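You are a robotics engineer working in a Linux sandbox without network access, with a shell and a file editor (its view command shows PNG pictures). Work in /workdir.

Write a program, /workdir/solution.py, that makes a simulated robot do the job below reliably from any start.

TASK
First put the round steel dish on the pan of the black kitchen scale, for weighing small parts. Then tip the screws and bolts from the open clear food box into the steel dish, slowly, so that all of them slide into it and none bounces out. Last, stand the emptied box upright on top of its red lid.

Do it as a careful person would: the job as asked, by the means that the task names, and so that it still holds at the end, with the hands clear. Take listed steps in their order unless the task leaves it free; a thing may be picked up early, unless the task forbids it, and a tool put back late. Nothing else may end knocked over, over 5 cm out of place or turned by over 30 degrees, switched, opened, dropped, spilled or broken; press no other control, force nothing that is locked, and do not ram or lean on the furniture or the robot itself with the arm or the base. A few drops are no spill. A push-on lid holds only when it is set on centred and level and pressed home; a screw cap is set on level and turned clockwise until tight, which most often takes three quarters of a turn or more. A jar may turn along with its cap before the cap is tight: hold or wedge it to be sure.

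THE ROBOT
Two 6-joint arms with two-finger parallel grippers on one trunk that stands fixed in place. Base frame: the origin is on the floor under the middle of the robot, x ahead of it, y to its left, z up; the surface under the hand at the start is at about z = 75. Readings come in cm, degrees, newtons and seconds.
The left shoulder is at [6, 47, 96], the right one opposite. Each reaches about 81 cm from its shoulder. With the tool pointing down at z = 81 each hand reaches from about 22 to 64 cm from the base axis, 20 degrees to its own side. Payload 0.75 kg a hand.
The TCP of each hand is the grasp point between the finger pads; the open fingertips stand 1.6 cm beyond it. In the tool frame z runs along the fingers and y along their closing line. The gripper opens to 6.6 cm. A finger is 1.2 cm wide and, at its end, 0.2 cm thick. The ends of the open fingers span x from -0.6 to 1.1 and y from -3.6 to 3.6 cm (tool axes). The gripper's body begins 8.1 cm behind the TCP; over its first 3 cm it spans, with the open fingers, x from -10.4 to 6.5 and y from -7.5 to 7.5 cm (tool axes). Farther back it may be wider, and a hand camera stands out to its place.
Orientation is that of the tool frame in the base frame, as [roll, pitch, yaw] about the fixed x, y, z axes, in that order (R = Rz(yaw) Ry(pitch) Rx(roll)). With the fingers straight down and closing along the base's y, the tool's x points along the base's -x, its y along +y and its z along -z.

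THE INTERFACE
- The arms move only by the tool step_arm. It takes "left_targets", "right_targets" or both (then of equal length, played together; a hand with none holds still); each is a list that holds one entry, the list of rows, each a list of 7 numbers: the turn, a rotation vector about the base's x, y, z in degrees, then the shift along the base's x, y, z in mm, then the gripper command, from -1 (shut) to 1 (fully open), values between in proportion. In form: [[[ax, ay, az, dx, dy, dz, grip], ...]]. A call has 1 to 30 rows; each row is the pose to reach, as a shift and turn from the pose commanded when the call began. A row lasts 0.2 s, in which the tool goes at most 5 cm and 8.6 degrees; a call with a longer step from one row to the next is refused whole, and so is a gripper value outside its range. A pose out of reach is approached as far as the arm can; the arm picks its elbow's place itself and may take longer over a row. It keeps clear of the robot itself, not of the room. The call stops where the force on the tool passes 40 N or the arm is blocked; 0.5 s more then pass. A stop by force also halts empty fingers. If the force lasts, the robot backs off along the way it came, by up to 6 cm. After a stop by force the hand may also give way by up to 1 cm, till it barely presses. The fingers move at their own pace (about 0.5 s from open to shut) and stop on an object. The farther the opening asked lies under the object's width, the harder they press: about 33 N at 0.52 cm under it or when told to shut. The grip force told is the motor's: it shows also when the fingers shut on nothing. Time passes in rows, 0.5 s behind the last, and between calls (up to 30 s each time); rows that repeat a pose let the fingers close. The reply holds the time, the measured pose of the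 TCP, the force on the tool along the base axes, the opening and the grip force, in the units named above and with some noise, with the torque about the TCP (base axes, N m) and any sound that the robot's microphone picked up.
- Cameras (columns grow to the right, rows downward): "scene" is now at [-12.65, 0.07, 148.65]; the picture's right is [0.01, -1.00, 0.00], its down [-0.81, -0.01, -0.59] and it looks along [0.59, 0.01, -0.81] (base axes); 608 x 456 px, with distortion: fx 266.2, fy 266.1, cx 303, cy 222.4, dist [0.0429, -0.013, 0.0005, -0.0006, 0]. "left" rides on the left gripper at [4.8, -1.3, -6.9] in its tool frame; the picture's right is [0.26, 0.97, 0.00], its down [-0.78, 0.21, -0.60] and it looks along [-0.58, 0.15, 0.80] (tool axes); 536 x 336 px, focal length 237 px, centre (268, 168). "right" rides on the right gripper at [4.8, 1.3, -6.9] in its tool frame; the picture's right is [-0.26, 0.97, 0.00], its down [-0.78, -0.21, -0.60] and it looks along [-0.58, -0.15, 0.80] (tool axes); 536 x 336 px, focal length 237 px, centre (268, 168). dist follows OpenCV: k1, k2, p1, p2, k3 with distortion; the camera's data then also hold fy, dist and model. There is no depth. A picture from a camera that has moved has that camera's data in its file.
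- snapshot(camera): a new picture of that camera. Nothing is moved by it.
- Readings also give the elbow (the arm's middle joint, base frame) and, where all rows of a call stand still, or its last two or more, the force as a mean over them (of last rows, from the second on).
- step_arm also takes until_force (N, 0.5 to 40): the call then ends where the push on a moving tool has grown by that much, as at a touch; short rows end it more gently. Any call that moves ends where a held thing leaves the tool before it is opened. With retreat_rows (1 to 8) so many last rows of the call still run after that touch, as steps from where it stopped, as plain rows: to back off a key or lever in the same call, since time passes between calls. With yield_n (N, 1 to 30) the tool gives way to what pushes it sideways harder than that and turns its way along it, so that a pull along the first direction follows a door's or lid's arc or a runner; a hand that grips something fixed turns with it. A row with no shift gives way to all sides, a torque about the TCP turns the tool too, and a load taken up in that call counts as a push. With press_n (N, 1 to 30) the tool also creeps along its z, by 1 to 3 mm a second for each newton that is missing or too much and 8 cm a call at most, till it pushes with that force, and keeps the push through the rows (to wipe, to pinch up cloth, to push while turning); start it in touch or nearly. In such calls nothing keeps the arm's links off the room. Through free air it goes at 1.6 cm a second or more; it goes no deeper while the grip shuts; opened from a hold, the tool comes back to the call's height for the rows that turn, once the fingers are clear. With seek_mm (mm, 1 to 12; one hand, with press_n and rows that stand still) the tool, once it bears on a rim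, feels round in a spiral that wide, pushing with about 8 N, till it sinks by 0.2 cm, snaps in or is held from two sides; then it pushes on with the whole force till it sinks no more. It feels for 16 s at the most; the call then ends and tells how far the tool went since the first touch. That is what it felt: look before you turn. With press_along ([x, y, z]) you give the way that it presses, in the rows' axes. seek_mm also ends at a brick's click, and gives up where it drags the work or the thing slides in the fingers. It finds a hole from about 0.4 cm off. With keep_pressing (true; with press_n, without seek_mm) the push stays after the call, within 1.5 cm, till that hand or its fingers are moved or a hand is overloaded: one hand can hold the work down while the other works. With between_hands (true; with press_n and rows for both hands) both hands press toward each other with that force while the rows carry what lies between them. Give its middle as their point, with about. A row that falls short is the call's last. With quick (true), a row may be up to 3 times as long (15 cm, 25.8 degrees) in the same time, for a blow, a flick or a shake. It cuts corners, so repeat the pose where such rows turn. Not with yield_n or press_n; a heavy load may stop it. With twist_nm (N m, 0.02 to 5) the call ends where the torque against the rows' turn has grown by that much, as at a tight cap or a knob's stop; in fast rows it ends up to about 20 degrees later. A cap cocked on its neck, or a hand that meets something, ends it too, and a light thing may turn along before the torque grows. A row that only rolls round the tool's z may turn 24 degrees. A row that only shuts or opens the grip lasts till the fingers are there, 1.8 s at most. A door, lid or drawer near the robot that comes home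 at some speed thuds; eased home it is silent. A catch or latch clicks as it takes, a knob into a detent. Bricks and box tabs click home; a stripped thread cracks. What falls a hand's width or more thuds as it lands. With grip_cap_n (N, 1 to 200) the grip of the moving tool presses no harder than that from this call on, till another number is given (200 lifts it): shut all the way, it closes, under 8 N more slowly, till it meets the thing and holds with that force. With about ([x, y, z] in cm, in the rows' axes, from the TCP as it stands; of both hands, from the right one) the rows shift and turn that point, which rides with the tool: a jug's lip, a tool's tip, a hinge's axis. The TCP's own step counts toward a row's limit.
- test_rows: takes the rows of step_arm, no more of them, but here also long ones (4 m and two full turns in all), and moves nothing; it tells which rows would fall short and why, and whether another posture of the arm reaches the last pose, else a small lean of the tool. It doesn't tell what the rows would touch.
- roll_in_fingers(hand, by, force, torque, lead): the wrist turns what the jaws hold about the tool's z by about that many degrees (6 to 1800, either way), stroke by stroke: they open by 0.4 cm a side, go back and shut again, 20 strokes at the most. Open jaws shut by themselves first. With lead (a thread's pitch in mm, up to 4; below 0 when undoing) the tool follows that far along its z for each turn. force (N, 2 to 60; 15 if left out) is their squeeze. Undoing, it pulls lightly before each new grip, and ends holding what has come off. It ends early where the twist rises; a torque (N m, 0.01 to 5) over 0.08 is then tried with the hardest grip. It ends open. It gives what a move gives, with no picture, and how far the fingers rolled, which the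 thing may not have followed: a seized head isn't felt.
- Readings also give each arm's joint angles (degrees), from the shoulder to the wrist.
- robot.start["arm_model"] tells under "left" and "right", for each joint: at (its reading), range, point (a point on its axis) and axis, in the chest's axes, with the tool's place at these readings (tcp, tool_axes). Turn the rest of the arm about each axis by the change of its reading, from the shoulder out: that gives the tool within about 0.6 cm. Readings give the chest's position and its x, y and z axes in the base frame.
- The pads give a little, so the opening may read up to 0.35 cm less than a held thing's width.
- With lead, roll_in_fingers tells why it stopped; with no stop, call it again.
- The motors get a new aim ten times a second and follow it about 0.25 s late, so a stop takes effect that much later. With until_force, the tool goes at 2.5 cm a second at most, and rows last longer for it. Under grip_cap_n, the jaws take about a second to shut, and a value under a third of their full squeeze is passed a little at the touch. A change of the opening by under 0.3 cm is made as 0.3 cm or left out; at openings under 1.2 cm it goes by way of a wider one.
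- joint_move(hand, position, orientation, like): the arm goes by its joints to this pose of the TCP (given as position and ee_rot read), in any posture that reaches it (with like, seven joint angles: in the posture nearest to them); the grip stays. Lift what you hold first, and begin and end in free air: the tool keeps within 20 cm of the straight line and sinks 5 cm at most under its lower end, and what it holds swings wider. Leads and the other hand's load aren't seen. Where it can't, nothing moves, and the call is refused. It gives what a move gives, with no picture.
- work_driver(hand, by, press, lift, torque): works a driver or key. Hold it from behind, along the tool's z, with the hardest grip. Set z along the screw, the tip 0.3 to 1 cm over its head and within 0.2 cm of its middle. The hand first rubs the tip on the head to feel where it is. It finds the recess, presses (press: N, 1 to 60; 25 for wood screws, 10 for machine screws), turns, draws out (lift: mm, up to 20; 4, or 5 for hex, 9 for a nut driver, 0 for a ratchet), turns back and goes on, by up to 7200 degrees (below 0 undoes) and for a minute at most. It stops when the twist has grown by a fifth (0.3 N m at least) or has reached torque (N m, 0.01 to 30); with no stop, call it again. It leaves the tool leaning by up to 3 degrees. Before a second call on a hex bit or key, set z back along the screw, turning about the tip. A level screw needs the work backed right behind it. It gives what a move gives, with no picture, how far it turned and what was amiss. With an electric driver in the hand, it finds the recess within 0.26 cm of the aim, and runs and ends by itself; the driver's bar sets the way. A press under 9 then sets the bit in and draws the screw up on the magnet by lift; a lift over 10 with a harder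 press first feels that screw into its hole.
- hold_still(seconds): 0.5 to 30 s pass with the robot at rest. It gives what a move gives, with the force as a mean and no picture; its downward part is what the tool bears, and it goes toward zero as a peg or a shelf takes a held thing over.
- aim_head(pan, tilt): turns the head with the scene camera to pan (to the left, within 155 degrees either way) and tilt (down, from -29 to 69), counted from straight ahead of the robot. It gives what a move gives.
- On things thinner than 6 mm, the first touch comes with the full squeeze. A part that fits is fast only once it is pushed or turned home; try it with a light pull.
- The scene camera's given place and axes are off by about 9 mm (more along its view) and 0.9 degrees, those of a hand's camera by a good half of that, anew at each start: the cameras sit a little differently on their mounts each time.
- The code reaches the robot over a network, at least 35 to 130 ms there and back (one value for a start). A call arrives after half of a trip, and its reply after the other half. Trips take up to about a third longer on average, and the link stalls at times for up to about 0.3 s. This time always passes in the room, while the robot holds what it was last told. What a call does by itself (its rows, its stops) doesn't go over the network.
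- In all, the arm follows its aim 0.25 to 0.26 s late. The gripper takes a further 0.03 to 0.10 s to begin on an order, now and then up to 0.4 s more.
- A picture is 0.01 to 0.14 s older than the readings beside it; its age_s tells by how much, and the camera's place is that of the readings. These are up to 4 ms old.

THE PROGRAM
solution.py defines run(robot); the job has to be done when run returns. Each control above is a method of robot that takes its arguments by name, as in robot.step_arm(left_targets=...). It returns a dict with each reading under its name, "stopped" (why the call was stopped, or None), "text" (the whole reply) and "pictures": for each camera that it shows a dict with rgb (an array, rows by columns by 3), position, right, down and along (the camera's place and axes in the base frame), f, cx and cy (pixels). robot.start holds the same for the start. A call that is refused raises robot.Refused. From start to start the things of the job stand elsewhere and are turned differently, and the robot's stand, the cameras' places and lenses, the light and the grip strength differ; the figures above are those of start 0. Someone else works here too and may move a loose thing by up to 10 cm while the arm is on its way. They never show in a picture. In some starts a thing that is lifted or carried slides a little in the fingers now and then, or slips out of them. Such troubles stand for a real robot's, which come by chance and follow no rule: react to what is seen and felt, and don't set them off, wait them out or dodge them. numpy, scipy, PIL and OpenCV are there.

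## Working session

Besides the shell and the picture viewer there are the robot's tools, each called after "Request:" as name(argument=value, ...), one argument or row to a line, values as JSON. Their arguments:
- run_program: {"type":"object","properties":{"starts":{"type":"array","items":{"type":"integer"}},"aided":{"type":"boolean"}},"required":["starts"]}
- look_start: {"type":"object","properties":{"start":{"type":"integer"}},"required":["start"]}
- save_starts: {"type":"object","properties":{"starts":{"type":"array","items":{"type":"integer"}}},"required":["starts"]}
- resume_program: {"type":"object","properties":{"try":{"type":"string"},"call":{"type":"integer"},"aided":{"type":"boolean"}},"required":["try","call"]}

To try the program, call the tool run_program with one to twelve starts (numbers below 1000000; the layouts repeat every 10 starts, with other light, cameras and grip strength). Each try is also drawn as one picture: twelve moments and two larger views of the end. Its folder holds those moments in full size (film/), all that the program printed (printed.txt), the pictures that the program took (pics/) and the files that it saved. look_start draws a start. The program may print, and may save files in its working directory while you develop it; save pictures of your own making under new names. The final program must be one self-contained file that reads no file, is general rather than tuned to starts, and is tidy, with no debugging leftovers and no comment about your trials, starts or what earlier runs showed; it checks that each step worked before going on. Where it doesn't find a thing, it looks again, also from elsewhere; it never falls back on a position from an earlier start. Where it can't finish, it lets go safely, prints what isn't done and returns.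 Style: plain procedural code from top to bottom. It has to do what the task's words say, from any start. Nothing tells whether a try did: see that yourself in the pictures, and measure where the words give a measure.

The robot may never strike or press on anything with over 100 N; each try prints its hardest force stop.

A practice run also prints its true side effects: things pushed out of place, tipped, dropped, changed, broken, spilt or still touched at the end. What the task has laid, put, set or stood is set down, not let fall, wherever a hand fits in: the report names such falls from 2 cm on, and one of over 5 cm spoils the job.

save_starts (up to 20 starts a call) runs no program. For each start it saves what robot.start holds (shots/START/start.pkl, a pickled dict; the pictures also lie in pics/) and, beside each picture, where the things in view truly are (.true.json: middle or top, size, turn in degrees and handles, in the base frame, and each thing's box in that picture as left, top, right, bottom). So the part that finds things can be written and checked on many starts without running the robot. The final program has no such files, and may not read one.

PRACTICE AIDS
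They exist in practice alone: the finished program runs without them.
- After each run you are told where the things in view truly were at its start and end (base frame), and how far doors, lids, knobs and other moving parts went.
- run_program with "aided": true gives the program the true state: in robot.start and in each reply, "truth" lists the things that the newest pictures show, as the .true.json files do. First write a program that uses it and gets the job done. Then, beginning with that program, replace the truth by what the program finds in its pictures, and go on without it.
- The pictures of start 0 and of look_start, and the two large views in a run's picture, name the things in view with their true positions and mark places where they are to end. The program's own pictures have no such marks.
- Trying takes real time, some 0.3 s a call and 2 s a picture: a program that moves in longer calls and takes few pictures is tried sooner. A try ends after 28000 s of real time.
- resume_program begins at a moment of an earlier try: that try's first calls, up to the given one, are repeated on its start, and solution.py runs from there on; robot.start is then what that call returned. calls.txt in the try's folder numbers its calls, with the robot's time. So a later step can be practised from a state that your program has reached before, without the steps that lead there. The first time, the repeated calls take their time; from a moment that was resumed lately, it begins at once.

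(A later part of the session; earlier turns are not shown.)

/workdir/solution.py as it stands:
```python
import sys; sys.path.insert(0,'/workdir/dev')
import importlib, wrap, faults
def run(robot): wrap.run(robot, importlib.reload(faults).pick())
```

```bash
cd /workdir; sed -n 300,580p dev/main.py
```

```text
    v, u = np.mgrid[-6:7, -6:7]
    slopes, crests = [], []
    for angle in np.arange(DIRECTIONS) * np.pi / DIRECTIONS:
        c, s = np.cos(angle), np.sin(angle)
        across, along = c * u + s * v, c * v - s * u
        streak = np.exp(-.5 * (across / .5) ** 2 - .5 * (along / 2.5) ** 2)
        slope = norm(cv2.filter2D(c * view['gx'] + s * view['gy'], -1, streak / streak.sum()), axis=2)
        slopes.append(slope)
        crests.append(slope >= .9 * cv2.dilate(slope, np.uint8((abs(across) < 2.3) & (abs(along) < .6))))
    slopes = np.float32(slopes)
    view['grain'] = 4 * np.median(slopes) + .002
    edges = np.maximum(slopes - 1.5 * np.roll(slopes, DIRECTIONS // 2, 0), 0)
    view['edges'] = edges / (edges + view['grain']) * crests * (slopes > .8 * slopes.max(0))
    return view


def single_out(world, view, name):
    """Note in the view where a thing can show, where its colour is, and the edges blurred to three widths."""
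    free = view['clear'].copy()
    for other in PARTS[PARTS.index('scale'):PARTS.index(name)]:
        if other in world['things']:
            _, places, _, shown = outline(view, other, seen_pose(world, view, other, world['x']), 300)
            taken = np.zeros_like(free)
            taken[pixels(view, places[shown > 0])] = True
            free &= ~grow(taken, 5)
    if name == 'box':
        free &= ~grow(view['brightness'] < .35, 7)
    tint = grow({'scale': view['brightness'] < .5, 'lid': view['red']}.get(name, np.ones_like(free)), 3)
    edges = np.float32(view['edges'] * (free & grow(tint, 5)))
    maps = []
    for size, blur in ((7, 2), (3, 1.3), (3, .6)):
        disc = cv2.getStructuringElement(cv2.MORPH_ELLIPSE, (size, size))
        wide = np.array([cv2.GaussianBlur(cv2.dilate(e, disc), (0, 0), blur) for e in edges])
        maps.append(wide - cv2.GaussianBlur(wide.mean(0), (0, 0), 8))
    view[name] = dict(free=free, tint=tint, maps=maps)


def support(view, name, T, sharpness, count=40):
    """For each pose: how much edge lies on the outline with the thing's colour inside, and how much shows."""
    _, places, angle, shown = outline(view, name, T, count)
    index = pixels(view, places)
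    inside = pixels(view, places - 5 * np.stack([np.cos(angle), np.sin(angle)], -1))
    shown = shown * view[name]['free'][index]
    direction = np.rint(angle * DIRECTIONS / np.pi).astype(int) % DIRECTIONS
    edge = view[name]['maps'][sharpness][(direction, *index)] * view[name]['tint'][inside]
    return (edge * shown).sum(-1) / count, shown.sum(-1) / count


def quality(world, view, name, x):
    edge, shown = support(view, name, seen_pose(world, view, name, x), 2, 120)
    return edge / (shown + .2)


# ---------------------------------------------------------------- fitting

def sensitivity(world, view, name, x):
    """A thing's pose in the camera's frame, and how that changes with each of the filter's numbers."""
    T = seen_pose(world, view, name, x)
    J = np.zeros((6, len(x)))
    hands = {view['camera'], world['holder'].get(name)} & set(SIDE)
    for part in ['shake', view['camera'], name, *(hand + ' arm' for hand in hands)]:
        for i in range(len(x))[SLOT[part]]:
            varied = seen_pose(world, view, name, x + .01 * (np.arange(len(x)) == i))
            J[:, i] = difference(np.eye(4), inv(T) @ varied) / .01
    return T, J


def search(world, view, names):
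    """Among the states that the belief allows, home in on the one whose outlines meet most edges."""
    linear = [(name, *sensitivity(world, view, name, world['x'])) for name in names]
    variances, axes = np.linalg.eigh(world['P'])
    root = axes * np.sqrt(abs(variances))
    effect = np.vstack([J * np.c_[[1, 1, 1, .15, .15, .15]] for _, _, J in linear]) @ root
    _, strength, directions = np.linalg.svd(effect, full_matrices=False)
    modes, finest = root @ directions.T, .04 / np.maximum(strength, .04)
    guesses = np.vstack([0 * strength, world['random'].normal(0, 1.3, (3000, len(strength)))])
    for stage in range(9):
        guesses = np.clip(guesses, -3.5, 3.5)
        changes = guesses @ modes.T
        score = sum(support(view, name, T @ twist(changes @ J.T), stage // 3)[0] for name, T, J in linear)
        best = guesses[np.argsort(.004 * (guesses ** 2).sum(1) - score)[:max(8, 60 >> stage // 2)]]
        near = np.repeat(best, 800 // len(best), 0)
        scatter = .35 * finest ** ((stage + 1) / 9)
        guesses = np.vstack([best, near + world['random'].normal(size=near.shape) * scatter])
    return world['x'] + modes @ best[0]


def nearest_edges(view, places, normals, reach):
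    """How far along each normal the likeliest edge lies, and its strength from 0 to 1."""
    offsets = np.arange(-reach, reach + .01, .25)
    lines = np.float32(places[:, None] + offsets[:, None] * normals[:, None])
    gx, gy = (cv2.remap(view[key], lines, None, cv2.INTER_CUBIC) for key in ('gx', 'gy'))
    c, s = normals.T[:, :, None, None]
    across, along = norm(c * gx + s * gy, axis=2), norm(c * gy - s * gx, axis=2)
    crest = (across[:, 1:-1] >= across[:, :-2]) & (across[:, 1:-1] > across[:, 2:])
    edge = np.maximum(across - 1.5 * along, 0) * np.pad(crest, ((0, 0), (1, 1)))
    edge = edge / (edge + view['grain'])
    pick = np.argmax(edge * np.exp(-.5 * (offsets / reach) ** 2), 1)
    return offsets[pick], edge[np.arange(len(places)), pick]


def refine(world, view, names, x):
    """The filter's update, iterated from the state x: the new state and its covariance."""
    prior = inv(world['P'] + 1e-9 * np.eye(len(x)))
    for reach in (4, 3, 2.5, 2.5):
        information, pull = prior.copy(), prior @ (world['x'] - x)
        for name in names:
            T, J = sensitivity(world, view, name, x)
            points, places, angle, shown = outline(view, name, T, 120)
            use = shown * view[name]['free'][pixels(view, places)] > 0
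            if use.sum() < 10:
                continue
            normals = np.c_[np.cos(angle[use]), np.sin(angle[use])]
            offset, strength = nearest_edges(view, places[use], normals, reach)
            moved = project(view, T @ twist(.01 * np.eye(6)), points[use]) - places[use]
            A = (moved * normals).sum(2).T / .01 @ J
            variance = 1 + (SHAPES[name]['slack'] * view['f'] / norm(T[:3, 3])) ** 2
            weight = shown[use] * strength * (strength > .2) / (1 + (offset / (.4 * reach)) ** 2) / variance
            information += A.T @ (A * weight[:, None])
            pull += A.T @ (weight * offset)
        x = x + np.linalg.solve(information, pull)
    return x, inv(information)


def observe(world, view, names):
    """Learn from those of the things that show about where they are believed to be; return them."""
    for name in names:
        single_out(world, view, name)
    x = search(world, view, names)
    seen = [name for name in names if quality(world, view, name, x) > SHAPES[name]['least']]
    if seen:
        world['x'], world['P'] = refine(world, view, seen, x)
    return seen


def sweep(world, view, name):
    """The few likeliest poses of a thing that stands anywhere within its hand's reach."""
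    camera = camera_pose(world, view, world['x'])
    step = 3.5 * (camera[2, 3] - TABLE) / view['f']
    ahead, across = np.arange(22, 68, step), np.arange(*SHAPES[name]['span'], step)
    headings = {'dish': [0], 'scale': np.arange(-90, 90, 10)}.get(name, np.arange(-110, 70, 10))
    grid = np.reshape(np.meshgrid(ahead, across, 0, 0, 0, headings), (6, -1)).T
    if name == 'box':
        grid = grid[outside(world, 'scale', grid[:, :2]) > 3]
    grid[:, 2] = footing(world, name, grid[:, :2])
    score = np.concatenate([support(view, name, inv(camera) @ twist(part), 0, 20)[0]
                            for part in np.array_split(grid, len(grid) // 2000 + 1)])
    poses = []
    for _ in range(3):
        best = grid[score.argmax()]
        poses.append(twist(best))
        score[norm(grid[:, :2] - best[:2], axis=1) < 6] = -1
    return poses


def locate(world, view, name, anywhere=False):
    """Find a standing thing where it was, near there, or anywhere; tell whether it was found."""
    single_out(world, view, name)
    starts = [(thing_pose(world, name), spread) for spread in (0, 4) if name in world['things']]
    if anywhere:
        starts += [(start, 2) for start in sweep(world, view, name)]
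    results = []
    for start, spread in starts:
        trial = dict(world, **{key: world[key].copy() for key in ('x', 'P', 'things')})
        if spread:
            believe_standing(trial, name, start, spread)
        x = search(trial, view, [name])
        if spread:
            loosen(trial, name, [10, 10, 0, 0, 0, 0])
        edge, _ = support(view, name, seen_pose(trial, view, name, x), 2, 120)
        doubt = 1.3 if spread else 1
        results.append((edge / doubt, quality(trial, view, name, x) / doubt, trial, x))
    _, fit, trial, x = max(results, key=lambda result: result[0])
    if fit < SHAPES[name]['least']:
        return False
    world['things'] = trial['things']
    world['x'], world['P'] = refine(trial, view, [name], x)
    return True


def follow(world, view, name):
    """See how a held thing lies in the fingers now, since it may have slid; tell whether it was seen."""
    loosen(world, name, {'dish': [.2, .1, .4, 3, 3, 3], 'box': [.5, .03, .5, .5, 2, .5]}[name])
    return bool(observe(world, view, [name]))


def shows_screws(world, view):
    """Whether dark specks lie on the floor of the held box, seen from above against the bare table."""
    T = seen_pose(world, view, 'box', world['x'])
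    ring = surface('box', 40)[0][:40] * [.97, .94, 1]
    floor = np.zeros(view['clear'].shape, np.uint8)
    cv2.fillConvexPoly(floor, cv2.convexHull(np.int32(project(view, T, np.r_[ring, ring + [0, 0, .5]]))), 1)
    hand = T @ inv(thing_pose(world, 'box')) @ hand_pose(world, 'left')
    tip, root = project(view, hand, np.array([[0, 0, 1.6], [0, 0, -8]])).astype(int).tolist()
    cv2.line(floor, tip, root, 0, int(3 * view['f'] / norm(T[:3, 3])))
    blue = cv2.GaussianBlur(np.ascontiguousarray(view['rgb'][..., 2]), (0, 0), 1)
    around = np.minimum(cv2.morphologyEx(blue, cv2.MORPH_CLOSE, np.ones((9, 9))), cv2.medianBlur(blue, 15))
    return np.sum((blue < .77 * around) & (floor > 0) & view['clear']) > 8


# ---------------------------------------------------------------- moving

def holds(world, hand):
    return .1 < world['reading'][hand + '_opening'] < 1.5


def nudge(world, hand, way, count, lever=np.zeros(3), **options):
    """Shift and turn a hand by `way` in so many rows; return why it was stopped, if it was.

    The turn is about the point from which `lever` leads to the TCP. The rows lead each joint by as
    much as friction will hold it back.
    """
    angles, lag = joint_angles(world, hand), world['lag'][hand]
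    J = jacobian(world, hand, angles)
    rows, last, lead = [], np.zeros(6), J @ lag
    for part in np.linspace(0, way, count + 1)[1:]:
        part[:3] += twist(part)[:3, :3] @ lever - lever
        change, last = np.linalg.pinv(J, 1e-3) @ (part - last), part
        angles = angles + change
        lag = np.clip(lag + np.clip(10 * change, -FRICTION, FRICTION), -FRICTION, FRICTION)
        J = jacobian(world, hand, angles)
        row = part + J @ lag - lead
        rows.append([*row[3:].tolist(), *(10 * row[:3]).tolist(), world['grip'][hand]])
    world['reading'] = world['robot'].step_arm(**{hand + '_targets': [rows]}, **options)
    world['lag'][hand] = 0 * lag if world['reading']['stopped'] else lag
    return world['reading']['stopped']


def set_grip(world, hand, command):
    world['grip'][hand] = command
    nudge(world, hand, np.zeros(6), 4)


def move(world, hand, goal, load=None, fixes=0, speed=2.5, spin=5):
    """Bring a hand, or its load, to a pose. Each leg and fix starts from where it has really got to."""
    def here():
        return thing_pose(world, load) if load else hand_pose(world, hand)

    def parts(way, shift, angle):
        return int(max(norm(way[:3]) / shift, norm(way[3:]) / angle)) + 1

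    for legs in [*range(parts(difference(here(), goal), 15, 30), 0, -1), *[1] * fixes]:
        way = difference(here(), goal) / legs
        if parts(way, .35, 1.5) == 1:
            break
        lever = (hand_pose(world, hand) - here())[:3, 3]
        stopped = nudge(world, hand, way, min(30, parts(way, speed, spin) + 1), lever)
        if stopped or (load and not holds(world, hand)):
            raise Setback(stopped or f'the {load} has left the hand')


def carry(world, name, goal, fixes=0, speed=2, spin=5):
    move(world, HANDS[name], goal, name, fixes, speed, spin)


def park(world, hand):
    """Take a hand straight up, then out to its side, clear of the scene camera's view."""
    here = hand_pose(world, hand)
    move(world, hand, pose((0, 0, max(0, TABLE + 19 - here[2, 3]))) @ here)
    move(world, hand, pose((25, 40 * SIDE[hand], TABLE + 30), downward(0)))


def look(world, camera):
    world['reading'] = world['robot'].hold_still(seconds=.5)
    return read_picture(world, camera, world['robot'].snapshot(camera=camera)['pictures'][camera])


def look_at(world, hand, target, angles, distance):
    """Look at a point with a hand's camera, from as near to this stance as the arm reaches."""
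    side, rotation = SIDE[hand], downward(*angles)
    in_sight = np.array([4.8, -1.3 * side, -6.9]) + distance * np.array([-.35, .09 * side, .93])
    position = target - rotation @ in_sight
    shoulder_to_wrist = position - 20 * rotation[:, 2] - (6, 47 * side, 96)
    position -= shoulder_to_wrist * max(0, 1 - 57 / norm(shoulder_to_wrist))
    move(world, hand, pose(position, rotation))
    return look(world, hand)


def look_at_held_box(world):
    """The right hand's camera looks across into the box that the left hand holds."""
```

```bash
cd /workdir; sed -n 580,900p dev/main.py
```

```text
    """The right hand's camera looks across into the box that the left hand holds."""
    target = thing_pose(world, 'box')[:3, 3] + (1, 0, 2)
    reach = target[:2] - (6, -47)
    bearing = np.degrees(np.arctan2(reach[1], reach[0]))
    pitch = np.interp(norm(reach), (70, 90), (15, 40))
    return look_at(world, 'right', target, (bearing + 10, pitch, 0), 28)


# ---------------------------------------------------------------- finding the things

def seek(world, name):
    """Look round for a thing with the camera of the hand on its side, then straight at its likeliest place."""
    def glance(target):
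        view = look_at(world, hand, target, (-25 * SIDE[hand], 15, 0), 38)
        if name == 'box':
            # From close by, the edges of the lid would pass for the rim of the box.
            view['clear'] &= ~grow(view['red'], 3)
        return view

    hand = 'left' if name in ('lid', 'box') else 'right'
    for x, y in ((36, 22), (52, 22), (40, 0), (42, 40)):
        park(world, hand)
        view = glance(np.array([x, y * SIDE[hand], TABLE]))
        single_out(world, view, name)
        if locate(world, glance(sweep(world, view, name)[0][:3, 3]), name, anywhere=True):
            park(world, hand)
            return
    world['things'].pop(name, None)
    raise Setback(f'the {name} is not to be seen')


def survey(world):
    """With both hands out of the way, see where each thing stands."""
    for hand in SIDE:
        park(world, hand)
    world['robot'].aim_head(pan=0, tilt=42)
    view = look(world, 'scene')
    for name in SHAPES:
        if not locate(world, view, name, anywhere=True):
            seek(world, name)


def calibrate(world):
    """Each hand looks at the things from very different stances, which shows up its joints' errors."""
    stances = {'left': [(0, 25, 10), (-80, 15, 10), (10, -20, -45), (60, -10, -10)],
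               'right': [(70, 10, 0), (0, -15, 45), (0, 10, 15)]}
    for hand, neighbour in (('left', 'lid'), ('right', 'dish')):
        target = .73 * seat(world, 'dish')[:3, 3] + .27 * thing_pose(world, neighbour)[:3, 3]
        good = [len(observe(world, look_at(world, hand, target, angles, 31), list(SHAPES))) > 1
                for angles in stances[hand]]
        park(world, hand)
        if sum(good) < 2:
            raise Setback(f'the {hand} camera does not show the things where they should be')
    world['calibrated'] = True


# ---------------------------------------------------------------- taking and setting down

def close_in(world, name):
    """Bring the open hand over a thing in two stages; tell whether it stayed where it was expected."""
    hand = HANDS[name]
    for standoff in ((4.5, 3.3, -12), (0, 0, -6)):
        expected = grip_pose(world, name)
        move(world, hand, expected @ pose(standoff), fixes=1)
        if not locate(world, look(world, hand), name):
            survey(world)
            return False
        if norm(difference(expected, grip_pose(world, name))[:3]) > 1.5:
            return False
    return True


def pick_up(world, name):
    hand = HANDS[name]
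    if not any(close_in(world, name) for _ in range(4)):
        raise Setback(f'the {name} does not stay in one place')
    move(world, hand, grip_pose(world, name), fixes=3, speed=1)
    world['taken_from'][name] = level(thing_pose(world, name))
    set_grip(world, hand, -1)
    believe_held(world, name)
    if not holds(world, hand):
        raise Setback(f'the fingers missed the wall of the {name}')
    carry(world, name, level(thing_pose(world, name), 4.3), fixes=2, speed=1)


def let_go(world, name):
    hand = HANDS[name]
    fallen = not holds(world, hand)
    believe_standing(world, name, thing_pose(world, name), 2 if fallen else 1, fallen)
    set_grip(world, hand, -.3)
    move(world, hand, hand_pose(world, hand) @ pose((0, 0, -8)))
    set_grip(world, hand, 1)


def feel_down(world, hand, depth, force):
    """Lower a hand till it meets this force. It is set going first, so that friction is not taken for it."""
    down = np.array([0, 0, -1, 0, 0, 0])
    return nudge(world, hand, .4 * down, 3) or nudge(world, hand, depth * down, 25, until_force=force)


def set_down(world, name, goal):
    """Lower a thing from above its place till it touches, then let go."""
    hand = HANDS[name]
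    carry(world, name, level(goal, 1.6), fixes=1, speed=.7)
    for force in (5, 8):
        if not feel_down(world, hand, 4, force):
            raise Setback(f'the {name} met nothing under it')
        if thing_pose(world, name)[2, 3] < goal[2, 3] + .8:
            break
    let_go(world, name)


def bring_over_pan(world):
    """Stop beside the scale to see how the dish hangs, then cross the edge high enough for it to sag."""
    aside = pose((0, -18.5, 0))
    carry(world, 'dish', aside @ level(seat(world, 'dish'), 4.7))
    if not follow(world, look(world, 'scene'), 'dish'):
        raise Setback('the dish does not hang well in the fingers')
    carry(world, 'dish', aside @ level(seat(world, 'dish'), 4.7), fixes=1)
    carry(world, 'dish', level(seat(world, 'dish'), 4.7))


def set_on_seat(world, name, watch):
    """Carry a thing over its seat, line it up by the views that `watch` gives, and set it down."""
    base = SEATS[name][0]
    for _ in range(4):
        carry(world, name, level(seat(world, name), 3), fixes=2)
        view = watch(world)
        follow(world, view, name)
        if not locate(world, view, base):
            raise Setback(f'the {base} is not where it was')
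        if norm(difference(thing_pose(world, name), seat(world, name))[:2]) < .6:
            break
    set_down(world, name, seat(world, name))


def make_safe(world):
    """Take the hands away, the empty one first. What is held is put back, or else lowered where it is."""
    failures = (Setback, world['robot'].Refused)
    for name in sorted(HANDS, key=lambda name: name in world['holder']):
        hand = HANDS[name]
        with suppress(*failures):
            if name in world['holder'] and holds(world, hand):
                here, place = pose((0, 0, 3)) @ thing_pose(world, name), world['taken_from'][name]
                carry(world, name, here, fixes=1, speed=1)
                carry(world, name, level(place, np.clip(here[2, 3] - place[2, 3], 4, 9)), fixes=2, speed=1.5)
                set_down(world, name, place)
        with suppress(*failures):
            if name in world['holder']:
                if holds(world, hand):
                    feel_down(world, hand, 15, 10)
                let_go(world, name)
        with suppress(*failures):
            set_grip(world, hand, 1)
            park(world, hand)


# ---------------------------------------------------------------- pouring

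def pouring_pose(world, tilt, height):
    """The box tilted over a corner, its lowest point so high over the dish's foot.

    While it is not yet steep it keeps off to its own side; from then on the corner's edge, down
    which the screws slide, is centred over the dish.
    """
    rotation = turn('zyz', -45, tilt, 60)
    corner = np.array([(7.37, 3.77, 6.1), (6.2, 2.8, 0)]) @ rotation.T
    aim = thing_pose(world, 'dish')[:3, 3] + (-.5, -.8, height) + max(0, 1 - tilt / 55) * np.array([-2, 22, 0])
    return pose(aim - np.r_[corner[:, :2].mean(0), corner[:, 2].min()], rotation)


def pour(world):
    """Dip a corner of the box into the dish and tilt it on slowly, while the right hand's camera watches."""
    high, low = 7, 3.4
    watching = pose(thing_pose(world, 'dish')[:3, 3] + (4, -16, 14), downward(112, 18))
    move(world, 'right', watching, fixes=1)
    follow(world, look(world, 'right'), 'box')
    carry(world, 'box', level(thing_pose(world, 'box'), 3), speed=1)
    for tilt in (5, 15, 30, 45, 60):
        carry(world, 'box', pouring_pose(world, tilt, high), speed=1, spin=2)
    view = look(world, 'right')
    if not observe(world, view, ['dish']):
        raise Setback('the dish is not where it was')
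    follow(world, view, 'box')
    carry(world, 'box', pouring_pose(world, 60, low), fixes=3, speed=.5)
    for tilt in range(65, 125, 5):
        if tilt % 10:
            follow(world, look(world, 'right'), 'box')
        carry(world, 'box', pouring_pose(world, tilt, low), speed=.4, spin=1)
    world['robot'].hold_still(seconds=1.5)
    carry(world, 'box', pouring_pose(world, 120, high + 1), fixes=2, speed=1)
    for tilt in (100, 80, 60, 35, 10):
        carry(world, 'box', pouring_pose(world, tilt, high + 1), spin=4)


def is_empty(world):
    """Hold the box level over the bare table where it stood, and look into it."""
    x, y = world['taken_from']['box'][:2, 3]
    place = pose((x, max(y + 2, thing_pose(world, 'dish')[1, 3] + 21), TABLE), turn('z', -90))
    carry(world, 'box', level(place, 8))
    carry(world, 'box', level(place, 5), fixes=1)
    view = look_at_held_box(world)
    follow(world, view, 'box')
    return not shows_screws(world, view)


# ---------------------------------------------------------------- the job

def do_job(world):
    """Do those steps that are still open, checking each."""
    survey(world)
    if not world['calibrated']:
        calibrate(world)

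    if not is_seated(world, 'dish'):
        pick_up(world, 'dish')
        bring_over_pan(world)
        set_on_seat(world, 'dish', lambda world: look(world, 'scene'))
        survey(world)
        if not is_seated(world, 'dish'):
            raise Setback('the dish does not stand well on the pan')

    if not (world['emptied'] and is_seated(world, 'box')):
        pick_up(world, 'box')
        for _ in range(3):
            if not world['emptied']:
                pour(world)
                world['emptied'] = is_empty(world)
        set_on_seat(world, 'box', look_at_held_box)
        survey(world)
        if not (is_seated(world, 'dish') and is_seated(world, 'box')):
            raise Setback('the dish or the box does not stand well')


def run(robot):
    world = new_world(robot)
    for attempt in range(6):
        if attempt in (2, 4):
            # After repeated setbacks the beliefs themselves are in doubt, so all is measured anew.
            world = dict(new_world(robot), reading=world['reading'], emptied=world['emptied'])
        try:
            do_job(world)
            break
        except (Setback, robot.Refused) as problem:
            print('Setback:', problem)
            make_safe(world)
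    steps = {'the dish was not seen on the pan': is_seated(world, 'dish'),
             'the box was not seen empty': world['emptied'],
             'the box was not seen upright on its lid': is_seated(world, 'box')}
    missing = [complaint for complaint, done in steps.items() if not done]
    print('Not done: ' + '; '.join(missing) if missing else 'Done.')
```

```bash
cd /workdir; awk 'length>112{print FILENAME": "FNR": "length}' dev/main.py; python3 -m pyflakes dev/main.py 2>&1 | head; cat dev/v14.py; cat dev/brief.py; cat dev/v13.py; ls runs/022_start71
```

```text
python3.13: No module named pyflakes
import re,glob,os,sys,numpy as np
name=sys.argv[1]
def arr(s): return np.array(s.split(),float)
for p in sorted(glob.glob('/workdir/runs/01*/log.txt')):
    run=os.path.basename(os.path.dirname(p)); seq=[]
    inj='FAULT drop '+name in open(p.replace('log.txt','printed.txt')).read()
    for l in open(p):
        m=re.search(r'c(\d+) [lr] (\w+) .* -> \[([^\]]*)\] F\[.*\] o([\d.]+) '+name+r' \[([^\]]*)\] h\S+ t\d+ ERR \[([^\]]*)\] true t(\d+)',l)
        if m:
            h=arr(m[3]); c=arr(m[5])-arr(m[6])
            seq.append((int(m[1]),float(m[4]),np.linalg.norm(c-h),(c-h)[2],int(m[7])))
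        elif seq and 'survey' in l: break
    if not seq: continue
    if name=='dish': print(run[2:],'INJ' if inj else '',' '.join(f'{z:.1f}/{t}'+(f'(o{o})' if abs(o-seq[-1][1])>.12 else '') for c,o,d,z,t in seq[:12]),'o',seq[-1][1])
import sys,re
# prints the chosen parts of a log compactly
run,pat=sys.argv[1],sys.argv[2]
for l in open(f'/workdir/runs/{run}/log.txt'):
    if re.search(pat,l):
        l=re.sub(r'\[\s+','[',re.sub(r' +',' ',l.rstrip())); l=re.sub(r'\. ',' ',l).replace('.]',']').replace('-0 ','0 ')
        print(l[:int(sys.argv[3]) if len(sys.argv)>3 else 200])
import sys,glob,os; sys.path.insert(0,'/workdir/dev')
from o2 import *
for p in sorted(glob.glob('/workdir/runs/'+sys.argv[1]+'/log.pkl')):
    run=os.path.basename(os.path.dirname(p)); st,L=load(run); e=L[-1]
    b,l,d,pan=(truth(e,n) for n in('box','lid','dish','kitchen scale pan'))
    if not(b and l and d) or b['centre'][2]<79.5: continue
    pan=pan or next((truth(x,'kitchen scale pan') for x in L if truth(x,'kitchen scale pan')),None)
    print(run,'box-lid',np.array(b['centre'])-l['centre'],'tilt',b['tilt'],l['tilt'],'dish-pan',(np.array(d['centre'])-pan['top'])[:2],d['tilt'])
calls.txt
film
film.png
log.pkl
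log.txt
pics
printed.txt
solution.py
start.pkl
```

```bash
cd /workdir; cp dev/main.py dev/main_v4.py; cp dev/main.py solution.py; grep -n "truth\|open(\|pickle\|print" solution.py
```

```text
824:            print('Setback:', problem)
830:    print('Not done: ' + '; '.join(missing) if missing else 'Done.')
```

Request:
run_program(
  starts=[100,101,102,103,104,105,106,107,108,109],
  aided=false,
)

```text
start 100: the program ran to its end; ended at 298 s after 184 calls; force stops 0; side effects: none; picture: runs/023_start100/film.png
truly, at the start (base frame, cm): steel parts dish middle [36.4, -27.5, 77.1], turned -144.0 degrees; kitchen scale pan top [41.8, -1.0, 76.8], turned -90.0 degrees; food box middle [38.0, 18.0, 78.0], turned 0.0 degrees; steel bolt middle [38.3, 19.2, 75.6], turned -90.0 degrees; brass bolt middle [35.2, 19.2, 75.6], turned -90.0 degrees; nylon wing screw middle [41.0, 18.0, 75.7], turned -90.0 degrees; nylon wing screw middle [32.6, 17.1, 75.7], turned -90.0 degrees; lid middle [57.0, 19.9, 76.3], turned -90.0 degrees; kitchen scale tare button middle [31.4, -6.5, 76.9], slid to -0.0 (shut 0.0, open 0.2); kitchen scale middle [40.0, -1.0, 75.9], turned -90.0 degrees; pliers middle [55.8, -21.7, 75.8], turned -118.0 degrees
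truly, at the end (base frame, cm): steel parts dish middle [42.2, -1.0, 78.9], turned -149.0 degrees; kitchen scale pan top [41.8, -1.0, 76.8], turned -90.0 degrees; food box middle [57.1, 19.8, 80.1], turned -91.0 degrees; steel bolt middle [44.3, 3.7, 78.4], turned -110.0 degrees; brass bolt middle [42.5, 3.5, 78.7], turned -121.0 degrees; nylon wing screw middle [45.0, 4.0, 78.6], turned 76.0 degrees; nylon wing screw middle [42.0, 3.9, 78.5], turned 139.0 degrees; lid middle [57.0, 19.9, 76.3], turned -90.0 degrees; foam repair panel middle [55.0, -43.5, 75.8], turned -76.0 degrees; kitchen scale tare button middle [31.4, -6.5, 76.9], slid to -0.0 (shut 0.0, open 0.2)
truly, parts that move: kitchen scale tare button slides from 0 (shut) to 2 (open) mm: -0 at the start, -0 to -0 on the way, -0 at the end; servo tester knob turns from -120 (shut) to 120 (open) degrees: -120 at the start, -120 to -120 on the way, -120 at the end; servo tester power button slides from 0 (shut) to 2 (open) mm: -0 at the start, -0 to -0 on the way, -0 at the end; servo arm turns from -60 (shut) to 60 (open) degrees: -60 at the start, -60 to -60 on the way, -60 at the end; compartment box lid turns from 0 (shut) to 181 (open) degrees: 181 at the start, 181 to 181 on the way, 181 at the end
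Done.

start 101: the program ran to its end; ended at 281 s after 177 calls; force stops 0; side effects: none; picture: runs/023_start101/film.png
truly, at the start (base frame, cm): steel parts dish middle [33.8, -27.7, 77.1], turned 20.0 degrees; kitchen scale pan top [41.8, -1.0, 76.8], turned -90.0 degrees; food box middle [38.0, 18.0, 78.0], turned 0.0 degrees; steel bolt middle [38.3, 19.2, 75.6], turned -90.0 degrees; brass bolt middle [35.2, 19.2, 75.6], turned -90.0 degrees; nylon wing screw middle [41.0, 18.0, 75.7], turned -90.0 degrees; nylon wing screw middle [32.6, 17.1, 75.7], turned -90.0 degrees; lid middle [57.0, 19.9, 76.3], turned -90.0 degrees; kitchen scale tare button middle [31.4, -6.5, 76.9], slid to -0.0 (shut 0.0, open 0.2); kitchen scale middle [40.0, -1.0, 75.9], turned -90.0 degrees; pliers middle [55.8, -21.7, 75.8], turned -118.0 degrees
truly, at the end (base frame, cm): steel parts dish middle [42.2, -0.9, 78.9], turned 24.0 degrees; kitchen scale pan top [41.8, -1.0, 76.8], turned -90.0 degrees; food box middle [57.0, 19.7, 79.8], turned -90.0 degrees; steel bolt middle [43.0, 2.9, 78.7], turned -35.0 degrees; brass bolt middle [45.0, 2.2, 78.5], turned 125.0 degrees; nylon wing screw middle [43.6, 3.5, 78.5], turned -129.0 degrees; nylon wing screw middle [40.7, 1.2, 78.5], turned -126.0 degrees; lid middle [57.0, 19.9, 76.3], turned -90.0 degrees; foam repair panel middle [55.0, -43.5, 75.8], turned -76.0 degrees; kitchen scale tare button middle [31.4, -6.5, 76.9], slid to -0.0 (shut 0.0, open 0.2)
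truly, parts that move: kitchen scale tare button slides from 0 (shut) to 2 (open) mm: -0 at the start, -0 to -0 on the way, -0 at the end; servo tester knob turns from -120 (shut) to 120 (open) degrees: -120 at the start, -120 to -120 on the way, -120 at the end; servo tester power button slides from 0 (shut) to 2 (open) mm: -0 at the start, -0 to -0 on the way, -0 at the end; servo arm turns from -60 (shut) to 60 (open) degrees: -60 at the start, -60 to -60 on the way, -60 at the end; compartment box lid turns from 0 (shut) to 181 (open) degrees: 181 at the start, 181 to 181 on the way, 181 at the end
Done.

start 102: the program ran to its end; ended at 306 s after 185 calls; force stops 0; side effects: none; picture: runs/023_start102/film.png
truly, at the start (base frame, cm): steel parts dish middle [35.2, -29.0, 77.1], turned 86.0 degrees; kitchen scale pan top [36.8, 4.0, 76.8], turned -90.0 degrees; food box middle [33.0, 23.0, 78.0], turned 0.0 degrees; steel bolt middle [33.3, 24.2, 75.6], turned -90.0 degrees; brass bolt middle [30.2, 24.2, 75.6], turned -90.0 degrees; nylon wing screw middle [36.0, 23.0, 75.7], turned -90.0 degrees; nylon wing screw middle [27.6, 22.1, 75.7], turned -90.0 degrees; lid middle [52.0, 24.9, 76.3], turned -90.0 degrees; kitchen scale middle [35.0, 4.0, 75.9], turned -90.0 degrees; kitchen scale tare button middle [26.4, -1.5, 76.9], slid to -0.0 (shut 0.0, open 0.2); pliers middle [50.8, -16.7, 75.8], turned -118.0 degrees
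truly, at the end (base frame, cm): steel parts dish middle [36.1, 3.9, 78.9], turned 78.0 degrees; kitchen scale pan top [36.8, 4.0, 76.8], turned -90.0 degrees; food box middle [52.6, 24.8, 80.1], turned -90.0 degrees; steel bolt middle [35.3, 6.6, 78.5], turned -93.0 degrees; brass bolt middle [37.7, 8.3, 78.5], turned 163.0 degrees; nylon wing screw middle [40.6, 7.6, 78.5], turned -150.0 degrees; nylon wing screw middle [34.5, 8.7, 78.5], turned -45.0 degrees; lid middle [52.1, 24.9, 76.3], turned -90.0 degrees; foam repair panel middle [50.0, -38.5, 75.8], turned -76.0 degrees
truly, parts that move: kitchen scale tare button slides from 0 (shut) to 2 (open) mm: -0 at the start, -0 to -0 on the way, -0 at the end; servo tester knob turns from -120 (shut) to 120 (open) degrees: -120 at the start, -120 to -120 on the way, -120 at the end; servo tester power button slides from 0 (shut) to 2 (open) mm: -0 at the start, -0 to -0 on the way, -0 at the end; servo arm turns from -60 (shut) to 60 (open) degrees: -60 at the start, -60 to -60 on the way, -60 at the end; charger mode button slides from 0 (shut) to 2 (open) mm: -0 at the start, -0 to -0 on the way, -0 at the end; compartment box lid turns from 0 (shut) to 181 (open) degrees: 181 at the start, 181 to 181 on the way, 181 at the end
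Done.

start 103: the program ran to its end; ended at 325 s after 201 calls; force stops 0; side effects: none; picture: runs/023_start103/film.png
truly, at the start (base frame, cm): steel parts dish middle [25.6, -19.9, 77.1], turned -93.0 degrees; kitchen scale pan top [36.8, 9.0, 76.8], turned -90.0 degrees; food box middle [33.0, 28.0, 78.0], turned 0.0 degrees; steel bolt middle [33.3, 29.2, 75.6], turned -90.0 degrees; nylon wing screw middle [36.0, 28.0, 75.7], turned -90.0 degrees; lid middle [52.0, 29.9, 76.3], turned -90.0 degrees; kitchen scale tare button middle [26.4, 3.5, 76.9], slid to -0.0 (shut 0.0, open 0.2); kitchen scale middle [35.0, 9.0, 75.9], turned -90.0 degrees; pliers middle [50.8, -11.7, 75.8], turned -118.0 degrees
truly, at the end (base frame, cm): steel parts dish middle [36.7, 9.3, 78.9], turned -102.0 degrees; kitchen scale pan top [36.8, 9.0, 76.8], turned -90.0 degrees; food box middle [52.0, 29.9, 80.2], turned -92.0 degrees; steel bolt middle [36.9, 14.9, 78.4], turned -97.0 degrees; brass bolt middle [36.3, 14.1, 78.6], turned 29.0 degrees; nylon wing screw middle [37.8, 11.7, 78.5], turned -72.0 degrees; nylon wing screw middle [38.0, 12.9, 79.7], turned -70.0 degrees; lid middle [52.0, 29.9, 76.3], turned -90.0 degrees; foam repair panel middle [50.0, -33.5, 75.8], turned -76.0 degrees; cleaning rag middle [51.7, -56.8, 75.3], its own corners [[43.9, -44.7, 75.3], [39.6, -63.9, 75.3], [58.9, -68.3, 75.4], [63.3, -49.1, 75.3]], 100% lying open; kitchen scale middle [35.0, 9.0, 75.9], turned -90.0 degrees
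truly, parts that move: kitchen scale tare button slides from 0 (shut) to 2 (open) mm: -0 at the start, -0 to -0 on the way, -0 at the end; servo tester knob turns from -120 (shut) to 120 (open) degrees: -120 at the start, -120 to -120 on the way, -120 at the end; servo tester power button slides from 0 (shut) to 2 (open) mm: -0 at the start, -0 to -0 on the way, -0 at the end; servo arm turns from -60 (shut) to 60 (open) degrees: -60 at the start, -60 to -60 on the way, -60 at the end; compartment box lid turns from 0 (shut) to 181 (open) degrees: 181 at the start, 181 to 181 on the way, 181 at the end
Setback: stopped in row 1 (right hand): the held thing left the tool; the commanded pose is now the measured one
Done.

start 104: the program ran to its end; ended at 281 s after 179 calls; force stops 0; side effects: none; picture: runs/023_start104/film.png
truly, at the start (base frame, cm): steel parts dish middle [37.8, -21.3, 77.1], turned -121.0 degrees; kitchen scale pan top [41.8, -1.0, 76.8], turned -90.0 degrees; food box middle [38.0, 18.0, 78.0], turned 0.0 degrees; steel bolt middle [38.3, 19.2, 75.6], turned -90.0 degrees; brass bolt middle [35.2, 19.2, 75.6], turned -90.0 degrees; nylon wing screw middle [41.0, 18.0, 75.7], turned -90.0 degrees; nylon wing screw middle [32.6, 17.1, 75.7], turned -90.0 degrees; lid middle [57.0, 19.9, 76.3], turned -90.0 degrees; kitchen scale tare button middle [31.4, -6.5, 76.9], slid to -0.0 (shut 0.0, open 0.2); kitchen scale middle [40.0, -1.0, 75.9], turned -90.0 degrees; pliers middle [55.8, -21.7, 75.8], turned -118.0 degrees
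truly, at the end (base frame, cm): steel parts dish middle [41.6, -1.0, 78.9], turned -126.0 degrees; kitchen scale pan top [41.8, -1.0, 76.8], turned -90.0 degrees; food box middle [57.2, 19.5, 80.1], turned -92.0 degrees; steel bolt middle [43.2, 2.7, 78.5], turned 129.0 degrees; brass bolt middle [41.9, 3.9, 78.5], turned -160.0 degrees; nylon wing screw middle [38.2, 1.9, 78.5], turned -7.0 degrees; nylon wing screw middle [44.9, 3.6, 79.7], turned 84.0 degrees; lid middle [57.0, 19.9, 76.3], turned -90.0 degrees; foam repair panel middle [55.0, -43.5, 75.8], turned -76.0 degrees; kitchen scale tare button middle [31.4, -6.5, 76.9], slid to -0.0 (shut 0.0, open 0.2)
truly, parts that move: kitchen scale tare button slides from 0 (shut) to 2 (open) mm: -0 at the start, -0 to -0 on the way, -0 at the end; servo tester knob turns from -120 (shut) to 120 (open) degrees: -120 at the start, -120 to -120 on the way, -120 at the end; servo tester power button slides from 0 (shut) to 2 (open) mm: -0 at the start, -0 to -0 on the way, -0 at the end; servo arm turns from -60 (shut) to 60 (open) degrees: -60 at the start, -60 to -60 on the way, -60 at the end; compartment box lid turns from 0 (shut) to 181 (open) degrees: 181 at the start, 181 to 181 on the way, 181 at the end
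Done.

start 105: the program ran to its end; ended at 288 s after 172 calls; force stops 0; side effects: none; picture: runs/023_start105/film.png
truly, at the start (base frame, cm): steel parts dish middle [32.2, -20.5, 77.1], turned -62.0 degrees; kitchen scale pan top [36.8, 4.0, 76.8], turned -90.0 degrees; food box middle [33.0, 23.0, 78.0], turned 0.0 degrees; steel bolt middle [33.3, 24.2, 75.6], turned -90.0 degrees; brass bolt middle [30.2, 24.2, 75.6], turned -90.0 degrees; nylon wing screw middle [36.0, 23.0, 75.7], turned -90.0 degrees; nylon wing screw middle [27.6, 22.1, 75.7], turned -90.0 degrees; lid middle [52.0, 24.9, 76.3], turned -90.0 degrees; kitchen scale middle [35.0, 4.0, 75.9], turned -90.0 degrees; kitchen scale tare button middle [26.4, -1.5, 76.9], slid to -0.0 (shut 0.0, open 0.2); pliers middle [50.8, -16.7, 75.8], turned -118.0 degrees; foam repair panel middle [50.0, -38.5, 75.8], turned -76.0 degrees; servo tester knob middle [68.1, -14.1, 78.6], turned to -120.0 degrees (shut -120.0, open 120.0)
truly, at the end (base frame, cm): steel parts dish middle [36.4, 4.2, 78.9], turned -58.0 degrees; kitchen scale pan top [36.8, 4.0, 76.8], turned -90.0 degrees; food box middle [52.4, 24.7, 80.1], turned -91.0 degrees; steel bolt middle [35.6, 6.9, 78.5], turned -83.0 degrees; brass bolt middle [38.0, 9.0, 78.5], turned -179.0 degrees; nylon wing screw middle [38.4, 2.6, 78.5], turned 71.0 degrees; nylon wing screw middle [41.4, 2.4, 78.5], turned -45.0 degrees; lid middle [52.0, 25.0, 76.3], turned -90.0 degrees; foam repair panel middle [50.0, -38.5, 75.8], turned -76.0 degrees
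truly, parts that move: kitchen scale tare button slides from 0 (shut) to 2 (open) mm: -0 at the start, -0 to -0 on the way, -0 at the end; servo tester knob turns from -120 (shut) to 120 (open) degrees: -120 at the start, -120 to -120 on the way, -120 at the end; servo tester power button slides from 0 (shut) to 2 (open) mm: -0 at the start, -0 to -0 on the way, -0 at the end; servo arm turns from -60 (shut) to 60 (open) degrees: -60 at the start, -60 to -60 on the way, -60 at the end; compartment box lid turns from 0 (shut) to 181 (open) degrees: 181 at the start, 181 to 181 on the way, 181 at the end
Done.

start 106: the program ran to its end; ended at 283 s after 178 calls; force stops 0; side effects: none; picture: runs/023_start106/film.png
truly, at the start (base frame, cm): steel parts dish middle [33.6, -28.5, 77.1], turned 33.0 degrees; kitchen scale pan top [41.8, -1.0, 76.8], turned -90.0 degrees; food box middle [38.0, 18.0, 78.0], turned 0.0 degrees; steel bolt middle [38.3, 19.2, 75.6], turned -90.0 degrees; brass bolt middle [35.2, 19.2, 75.6], turned -90.0 degrees; nylon wing screw middle [41.0, 18.0, 75.7], turned -90.0 degrees; nylon wing screw middle [32.6, 17.1, 75.7], turned -90.0 degrees; lid middle [57.0, 19.9, 76.3], turned -90.0 degrees; kitchen scale tare button middle [31.4, -6.5, 76.9], slid to -0.0 (shut 0.0, open 0.2); pliers middle [55.8, -21.7, 75.8], turned -118.0 degrees; kitchen scale middle [40.0, -1.0, 75.9], turned -90.0 degrees; foam repair panel middle [55.0, -43.5, 75.8], turned -76.0 degrees; servo tester knob middle [73.0, -19.2, 78.6], turned to -120.0 degrees (shut -120.0, open 120.0)
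truly, at the end (base frame, cm): steel parts dish middle [42.2, -1.0, 78.9], turned 28.0 degrees; kitchen scale pan top [41.8, -1.0, 76.8], turned -90.0 degrees; food box middle [57.0, 19.8, 80.0], turned -90.0 degrees; steel bolt middle [43.3, -2.8, 78.5], turned -78.0 degrees; brass bolt middle [45.3, 3.2, 78.6], turned 137.0 degrees; nylon wing screw middle [46.4, 2.9, 79.7], turned 73.0 degrees; nylon wing screw middle [44.2, 4.4, 78.5], turned -103.0 degrees; lid middle [57.0, 19.9, 76.3], turned -90.0 degrees; foam repair panel middle [55.0, -43.5, 75.8], turned -76.0 degrees; kitchen scale tare button middle [31.4, -6.5, 76.9], slid to -0.0 (shut 0.0, open 0.2)
truly, parts that move: kitchen scale tare button slides from 0 (shut) to 2 (open) mm: -0 at the start, -0 to -0 on the way, -0 at the end; servo tester knob turns from -120 (shut) to 120 (open) degrees: -120 at the start, -120 to -120 on the way, -120 at the end; servo tester power button slides from 0 (shut) to 2 (open) mm: -0 at the start, -0 to -0 on the way, -0 at the end; servo arm turns from -60 (shut) to 60 (open) degrees: -60 at the start, -60 to -60 on the way, -60 at the end; compartment box lid turns from 0 (shut) to 181 (open) degrees: 181 at the start, 181 to 181 on the way, 181 at the end
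Done.

start 107: the program ran to its end; ended at 283 s after 176 calls; force stops 0; side effects: none; picture: runs/023_start107/film.png
truly, at the start (base frame, cm): steel parts dish middle [38.0, -27.2, 77.1], turned -119.0 degrees; kitchen scale pan top [41.8, -1.0, 76.8], turned -90.0 degrees; food box middle [38.0, 18.0, 78.0], turned 0.0 degrees; steel bolt middle [38.3, 19.2, 75.6], turned -90.0 degrees; brass bolt middle [35.2, 19.2, 75.6], turned -90.0 degrees; nylon wing screw middle [41.0, 18.0, 75.7], turned -90.0 degrees; nylon wing screw middle [32.6, 17.1, 75.7], turned -90.0 degrees; lid middle [57.0, 19.9, 76.3], turned -90.0 degrees; kitchen scale tare button middle [31.4, -6.5, 76.9], slid to -0.0 (shut 0.0, open 0.2); kitchen scale middle [40.0, -1.0, 75.9], turned -90.0 degrees; pliers middle [55.8, -21.7, 75.8], turned -118.0 degrees
truly, at the end (base frame, cm): steel parts dish middle [41.6, -1.2, 78.9], turned -128.0 degrees; kitchen scale pan top [41.8, -1.0, 76.8], turned -90.0 degrees; food box middle [57.1, 19.7, 80.1], turned -90.0 degrees; steel bolt middle [41.1, 2.1, 78.5], turned 99.0 degrees; brass bolt middle [45.0, 1.7, 78.6], turned -100.0 degrees; nylon wing screw middle [45.7, 1.4, 78.5], turned 179.0 degrees; nylon wing screw middle [43.1, 3.7, 78.5], turned 68.0 degrees; lid middle [57.0, 19.9, 76.3], turned -90.0 degrees; foam repair panel middle [55.0, -43.5, 75.8], turned -76.0 degrees; kitchen scale tare button middle [31.4, -6.5, 76.9], slid to -0.0 (shut 0.0, open 0.2)
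truly, parts that move: kitchen scale tare button slides from 0 (shut) to 2 (open) mm: -0 at the start, -0 to -0 on the way, -0 at the end; servo tester knob turns from -120 (shut) to 120 (open) degrees: -120 at the start, -120 to -120 on the way, -120 at the end; servo arm turns from -60 (shut) to 60 (open) degrees: -60 at the start, -60 to -60 on the way, -60 at the end; servo tester power button slides from 0 (shut) to 2 (open) mm: -0 at the start, -0 to -0 on the way, -0 at the end; compartment box lid turns from 0 (shut) to 181 (open) degrees: 181 at the start, 181 to 181 on the way, 181 at the end
Done.

start 108: the program ran to its end; ended at 289 s after 181 calls; force stops 0; side effects: none; picture: runs/023_start108/film.png
truly, at the start (base frame, cm): steel parts dish middle [29.0, -30.3, 77.1], turned -134.0 degrees; kitchen scale pan top [36.8, 4.0, 76.8], turned -90.0 degrees; food box middle [33.0, 23.0, 78.0], turned 0.0 degrees; steel bolt middle [33.3, 24.2, 75.6], turned -90.0 degrees; nylon wing screw middle [36.0, 23.0, 75.7], turned -90.0 degrees; nylon wing screw middle [27.6, 22.1, 75.7], turned -90.0 degrees; lid middle [52.0, 24.9, 76.3], turned -90.0 degrees; kitchen scale tare button middle [26.4, -1.5, 76.9], slid to -0.0 (shut 0.0, open 0.2); kitchen scale middle [35.0, 4.0, 75.9], turned -90.0 degrees; pliers middle [50.8, -16.7, 75.8], turned -118.0 degrees; foam repair panel middle [50.0, -38.5, 75.8], turned -76.0 degrees
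truly, at the end (base frame, cm): steel parts dish middle [36.6, 4.0, 78.9], turned -130.0 degrees; kitchen scale pan top [36.8, 4.0, 76.8], turned -90.0 degrees; food box middle [52.0, 24.8, 79.8], turned -90.0 degrees; steel bolt middle [36.5, 8.8, 78.5], turned -117.0 degrees; brass bolt middle [36.9, 7.5, 78.4], turned -6.0 degrees; nylon wing screw middle [38.7, 7.8, 79.7], turned -143.0 degrees; nylon wing screw middle [39.8, 7.6, 78.5], turned -121.0 degrees; lid middle [52.0, 25.0, 76.3], turned -90.0 degrees; foam repair panel middle [50.0, -38.5, 75.8], turned -76.0 degrees
truly, parts that move: kitchen scale tare button slides from 0 (shut) to 2 (open) mm: -0 at the start, -0 to -0 on the way, -0 at the end; servo tester knob turns from -120 (shut) to 120 (open) degrees: -120 at the start, -120 to -120 on the way, -120 at the end; servo tester power button slides from 0 (shut) to 2 (open) mm: -0 at the start, -0 to -0 on the way, -0 at the end; servo arm turns from -60 (shut) to 60 (open) degrees: -60 at the start, -60 to -60 on the way, -60 at the end; compartment box lid turns from 0 (shut) to 181 (open) degrees: 181 at the start, 181 to 181 on the way, 181 at the end
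Done.

start 109: the program ran to its end; ended at 280 s after 175 calls; force stops 0; side effects: none; picture: runs/023_start109/film.png
truly, at the start (base frame, cm): steel parts dish middle [28.9, -25.9, 77.1], turned -179.0 degrees; kitchen scale pan top [36.8, -1.0, 76.8], turned -90.0 degrees; food box middle [33.0, 18.0, 78.0], turned 0.0 degrees; steel bolt middle [33.3, 19.2, 75.6], turned -90.0 degrees; brass bolt middle [30.2, 19.2, 75.6], turned -90.0 degrees; nylon wing screw middle [36.0, 18.0, 75.7], turned -90.0 degrees; lid middle [52.0, 19.9, 76.3], turned -90.0 degrees; kitchen scale middle [35.0, -1.0, 75.9], turned -90.0 degrees; kitchen scale tare button middle [26.4, -6.5, 76.9], slid to -0.0 (shut 0.0, open 0.2); pliers middle [50.8, -21.7, 75.8], turned -118.0 degrees
truly, at the end (base frame, cm): steel parts dish middle [36.8, -0.7, 78.9], turned 180.0 degrees; kitchen scale pan top [36.8, -1.0, 76.8], turned -90.0 degrees; food box middle [52.2, 19.7, 80.1], turned -91.0 degrees; steel bolt middle [39.3, 0.1, 78.5], turned 69.0 degrees; brass bolt middle [36.1, 3.8, 78.4], turned 15.0 degrees; nylon wing screw middle [42.4, -1.6, 78.5], turned -6.0 degrees; nylon wing screw middle [35.0, 4.0, 78.5], turned 160.0 degrees; lid middle [52.0, 19.9, 76.3], turned -90.0 degrees; foam repair panel middle [50.0, -43.5, 75.8], turned -76.0 degrees; cross screwdriver middle [60.5, 55.6, 75.7], turned 120.0 degrees; pliers middle [50.8, -21.7, 75.8], turned -118.0 degrees; kitchen scale tare button middle [26.4, -6.5, 76.9], slid to -0.0 (shut 0.0, open 0.2)
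truly, parts that move: kitchen scale tare button slides from 0 (shut) to 2 (open) mm: -0 at the start, -0 to -0 on the way, -0 at the end; servo tester knob turns from -120 (shut) to 120 (open) degrees: -120 at the start, -120 to -120 on the way, -120 at the end; servo tester power button slides from 0 (shut) to 2 (open) mm: -0 at the start, -0 to -0 on the way, -0 at the end; servo arm turns from -60 (shut) to 60 (open) degrees: -60 at the start, -60 to -60 on the way, -60 at the end; compartment box lid turns from 0 (shut) to 181 (open) degrees: 181 at the start, 181 to 181 on the way, 181 at the end
Done.
```

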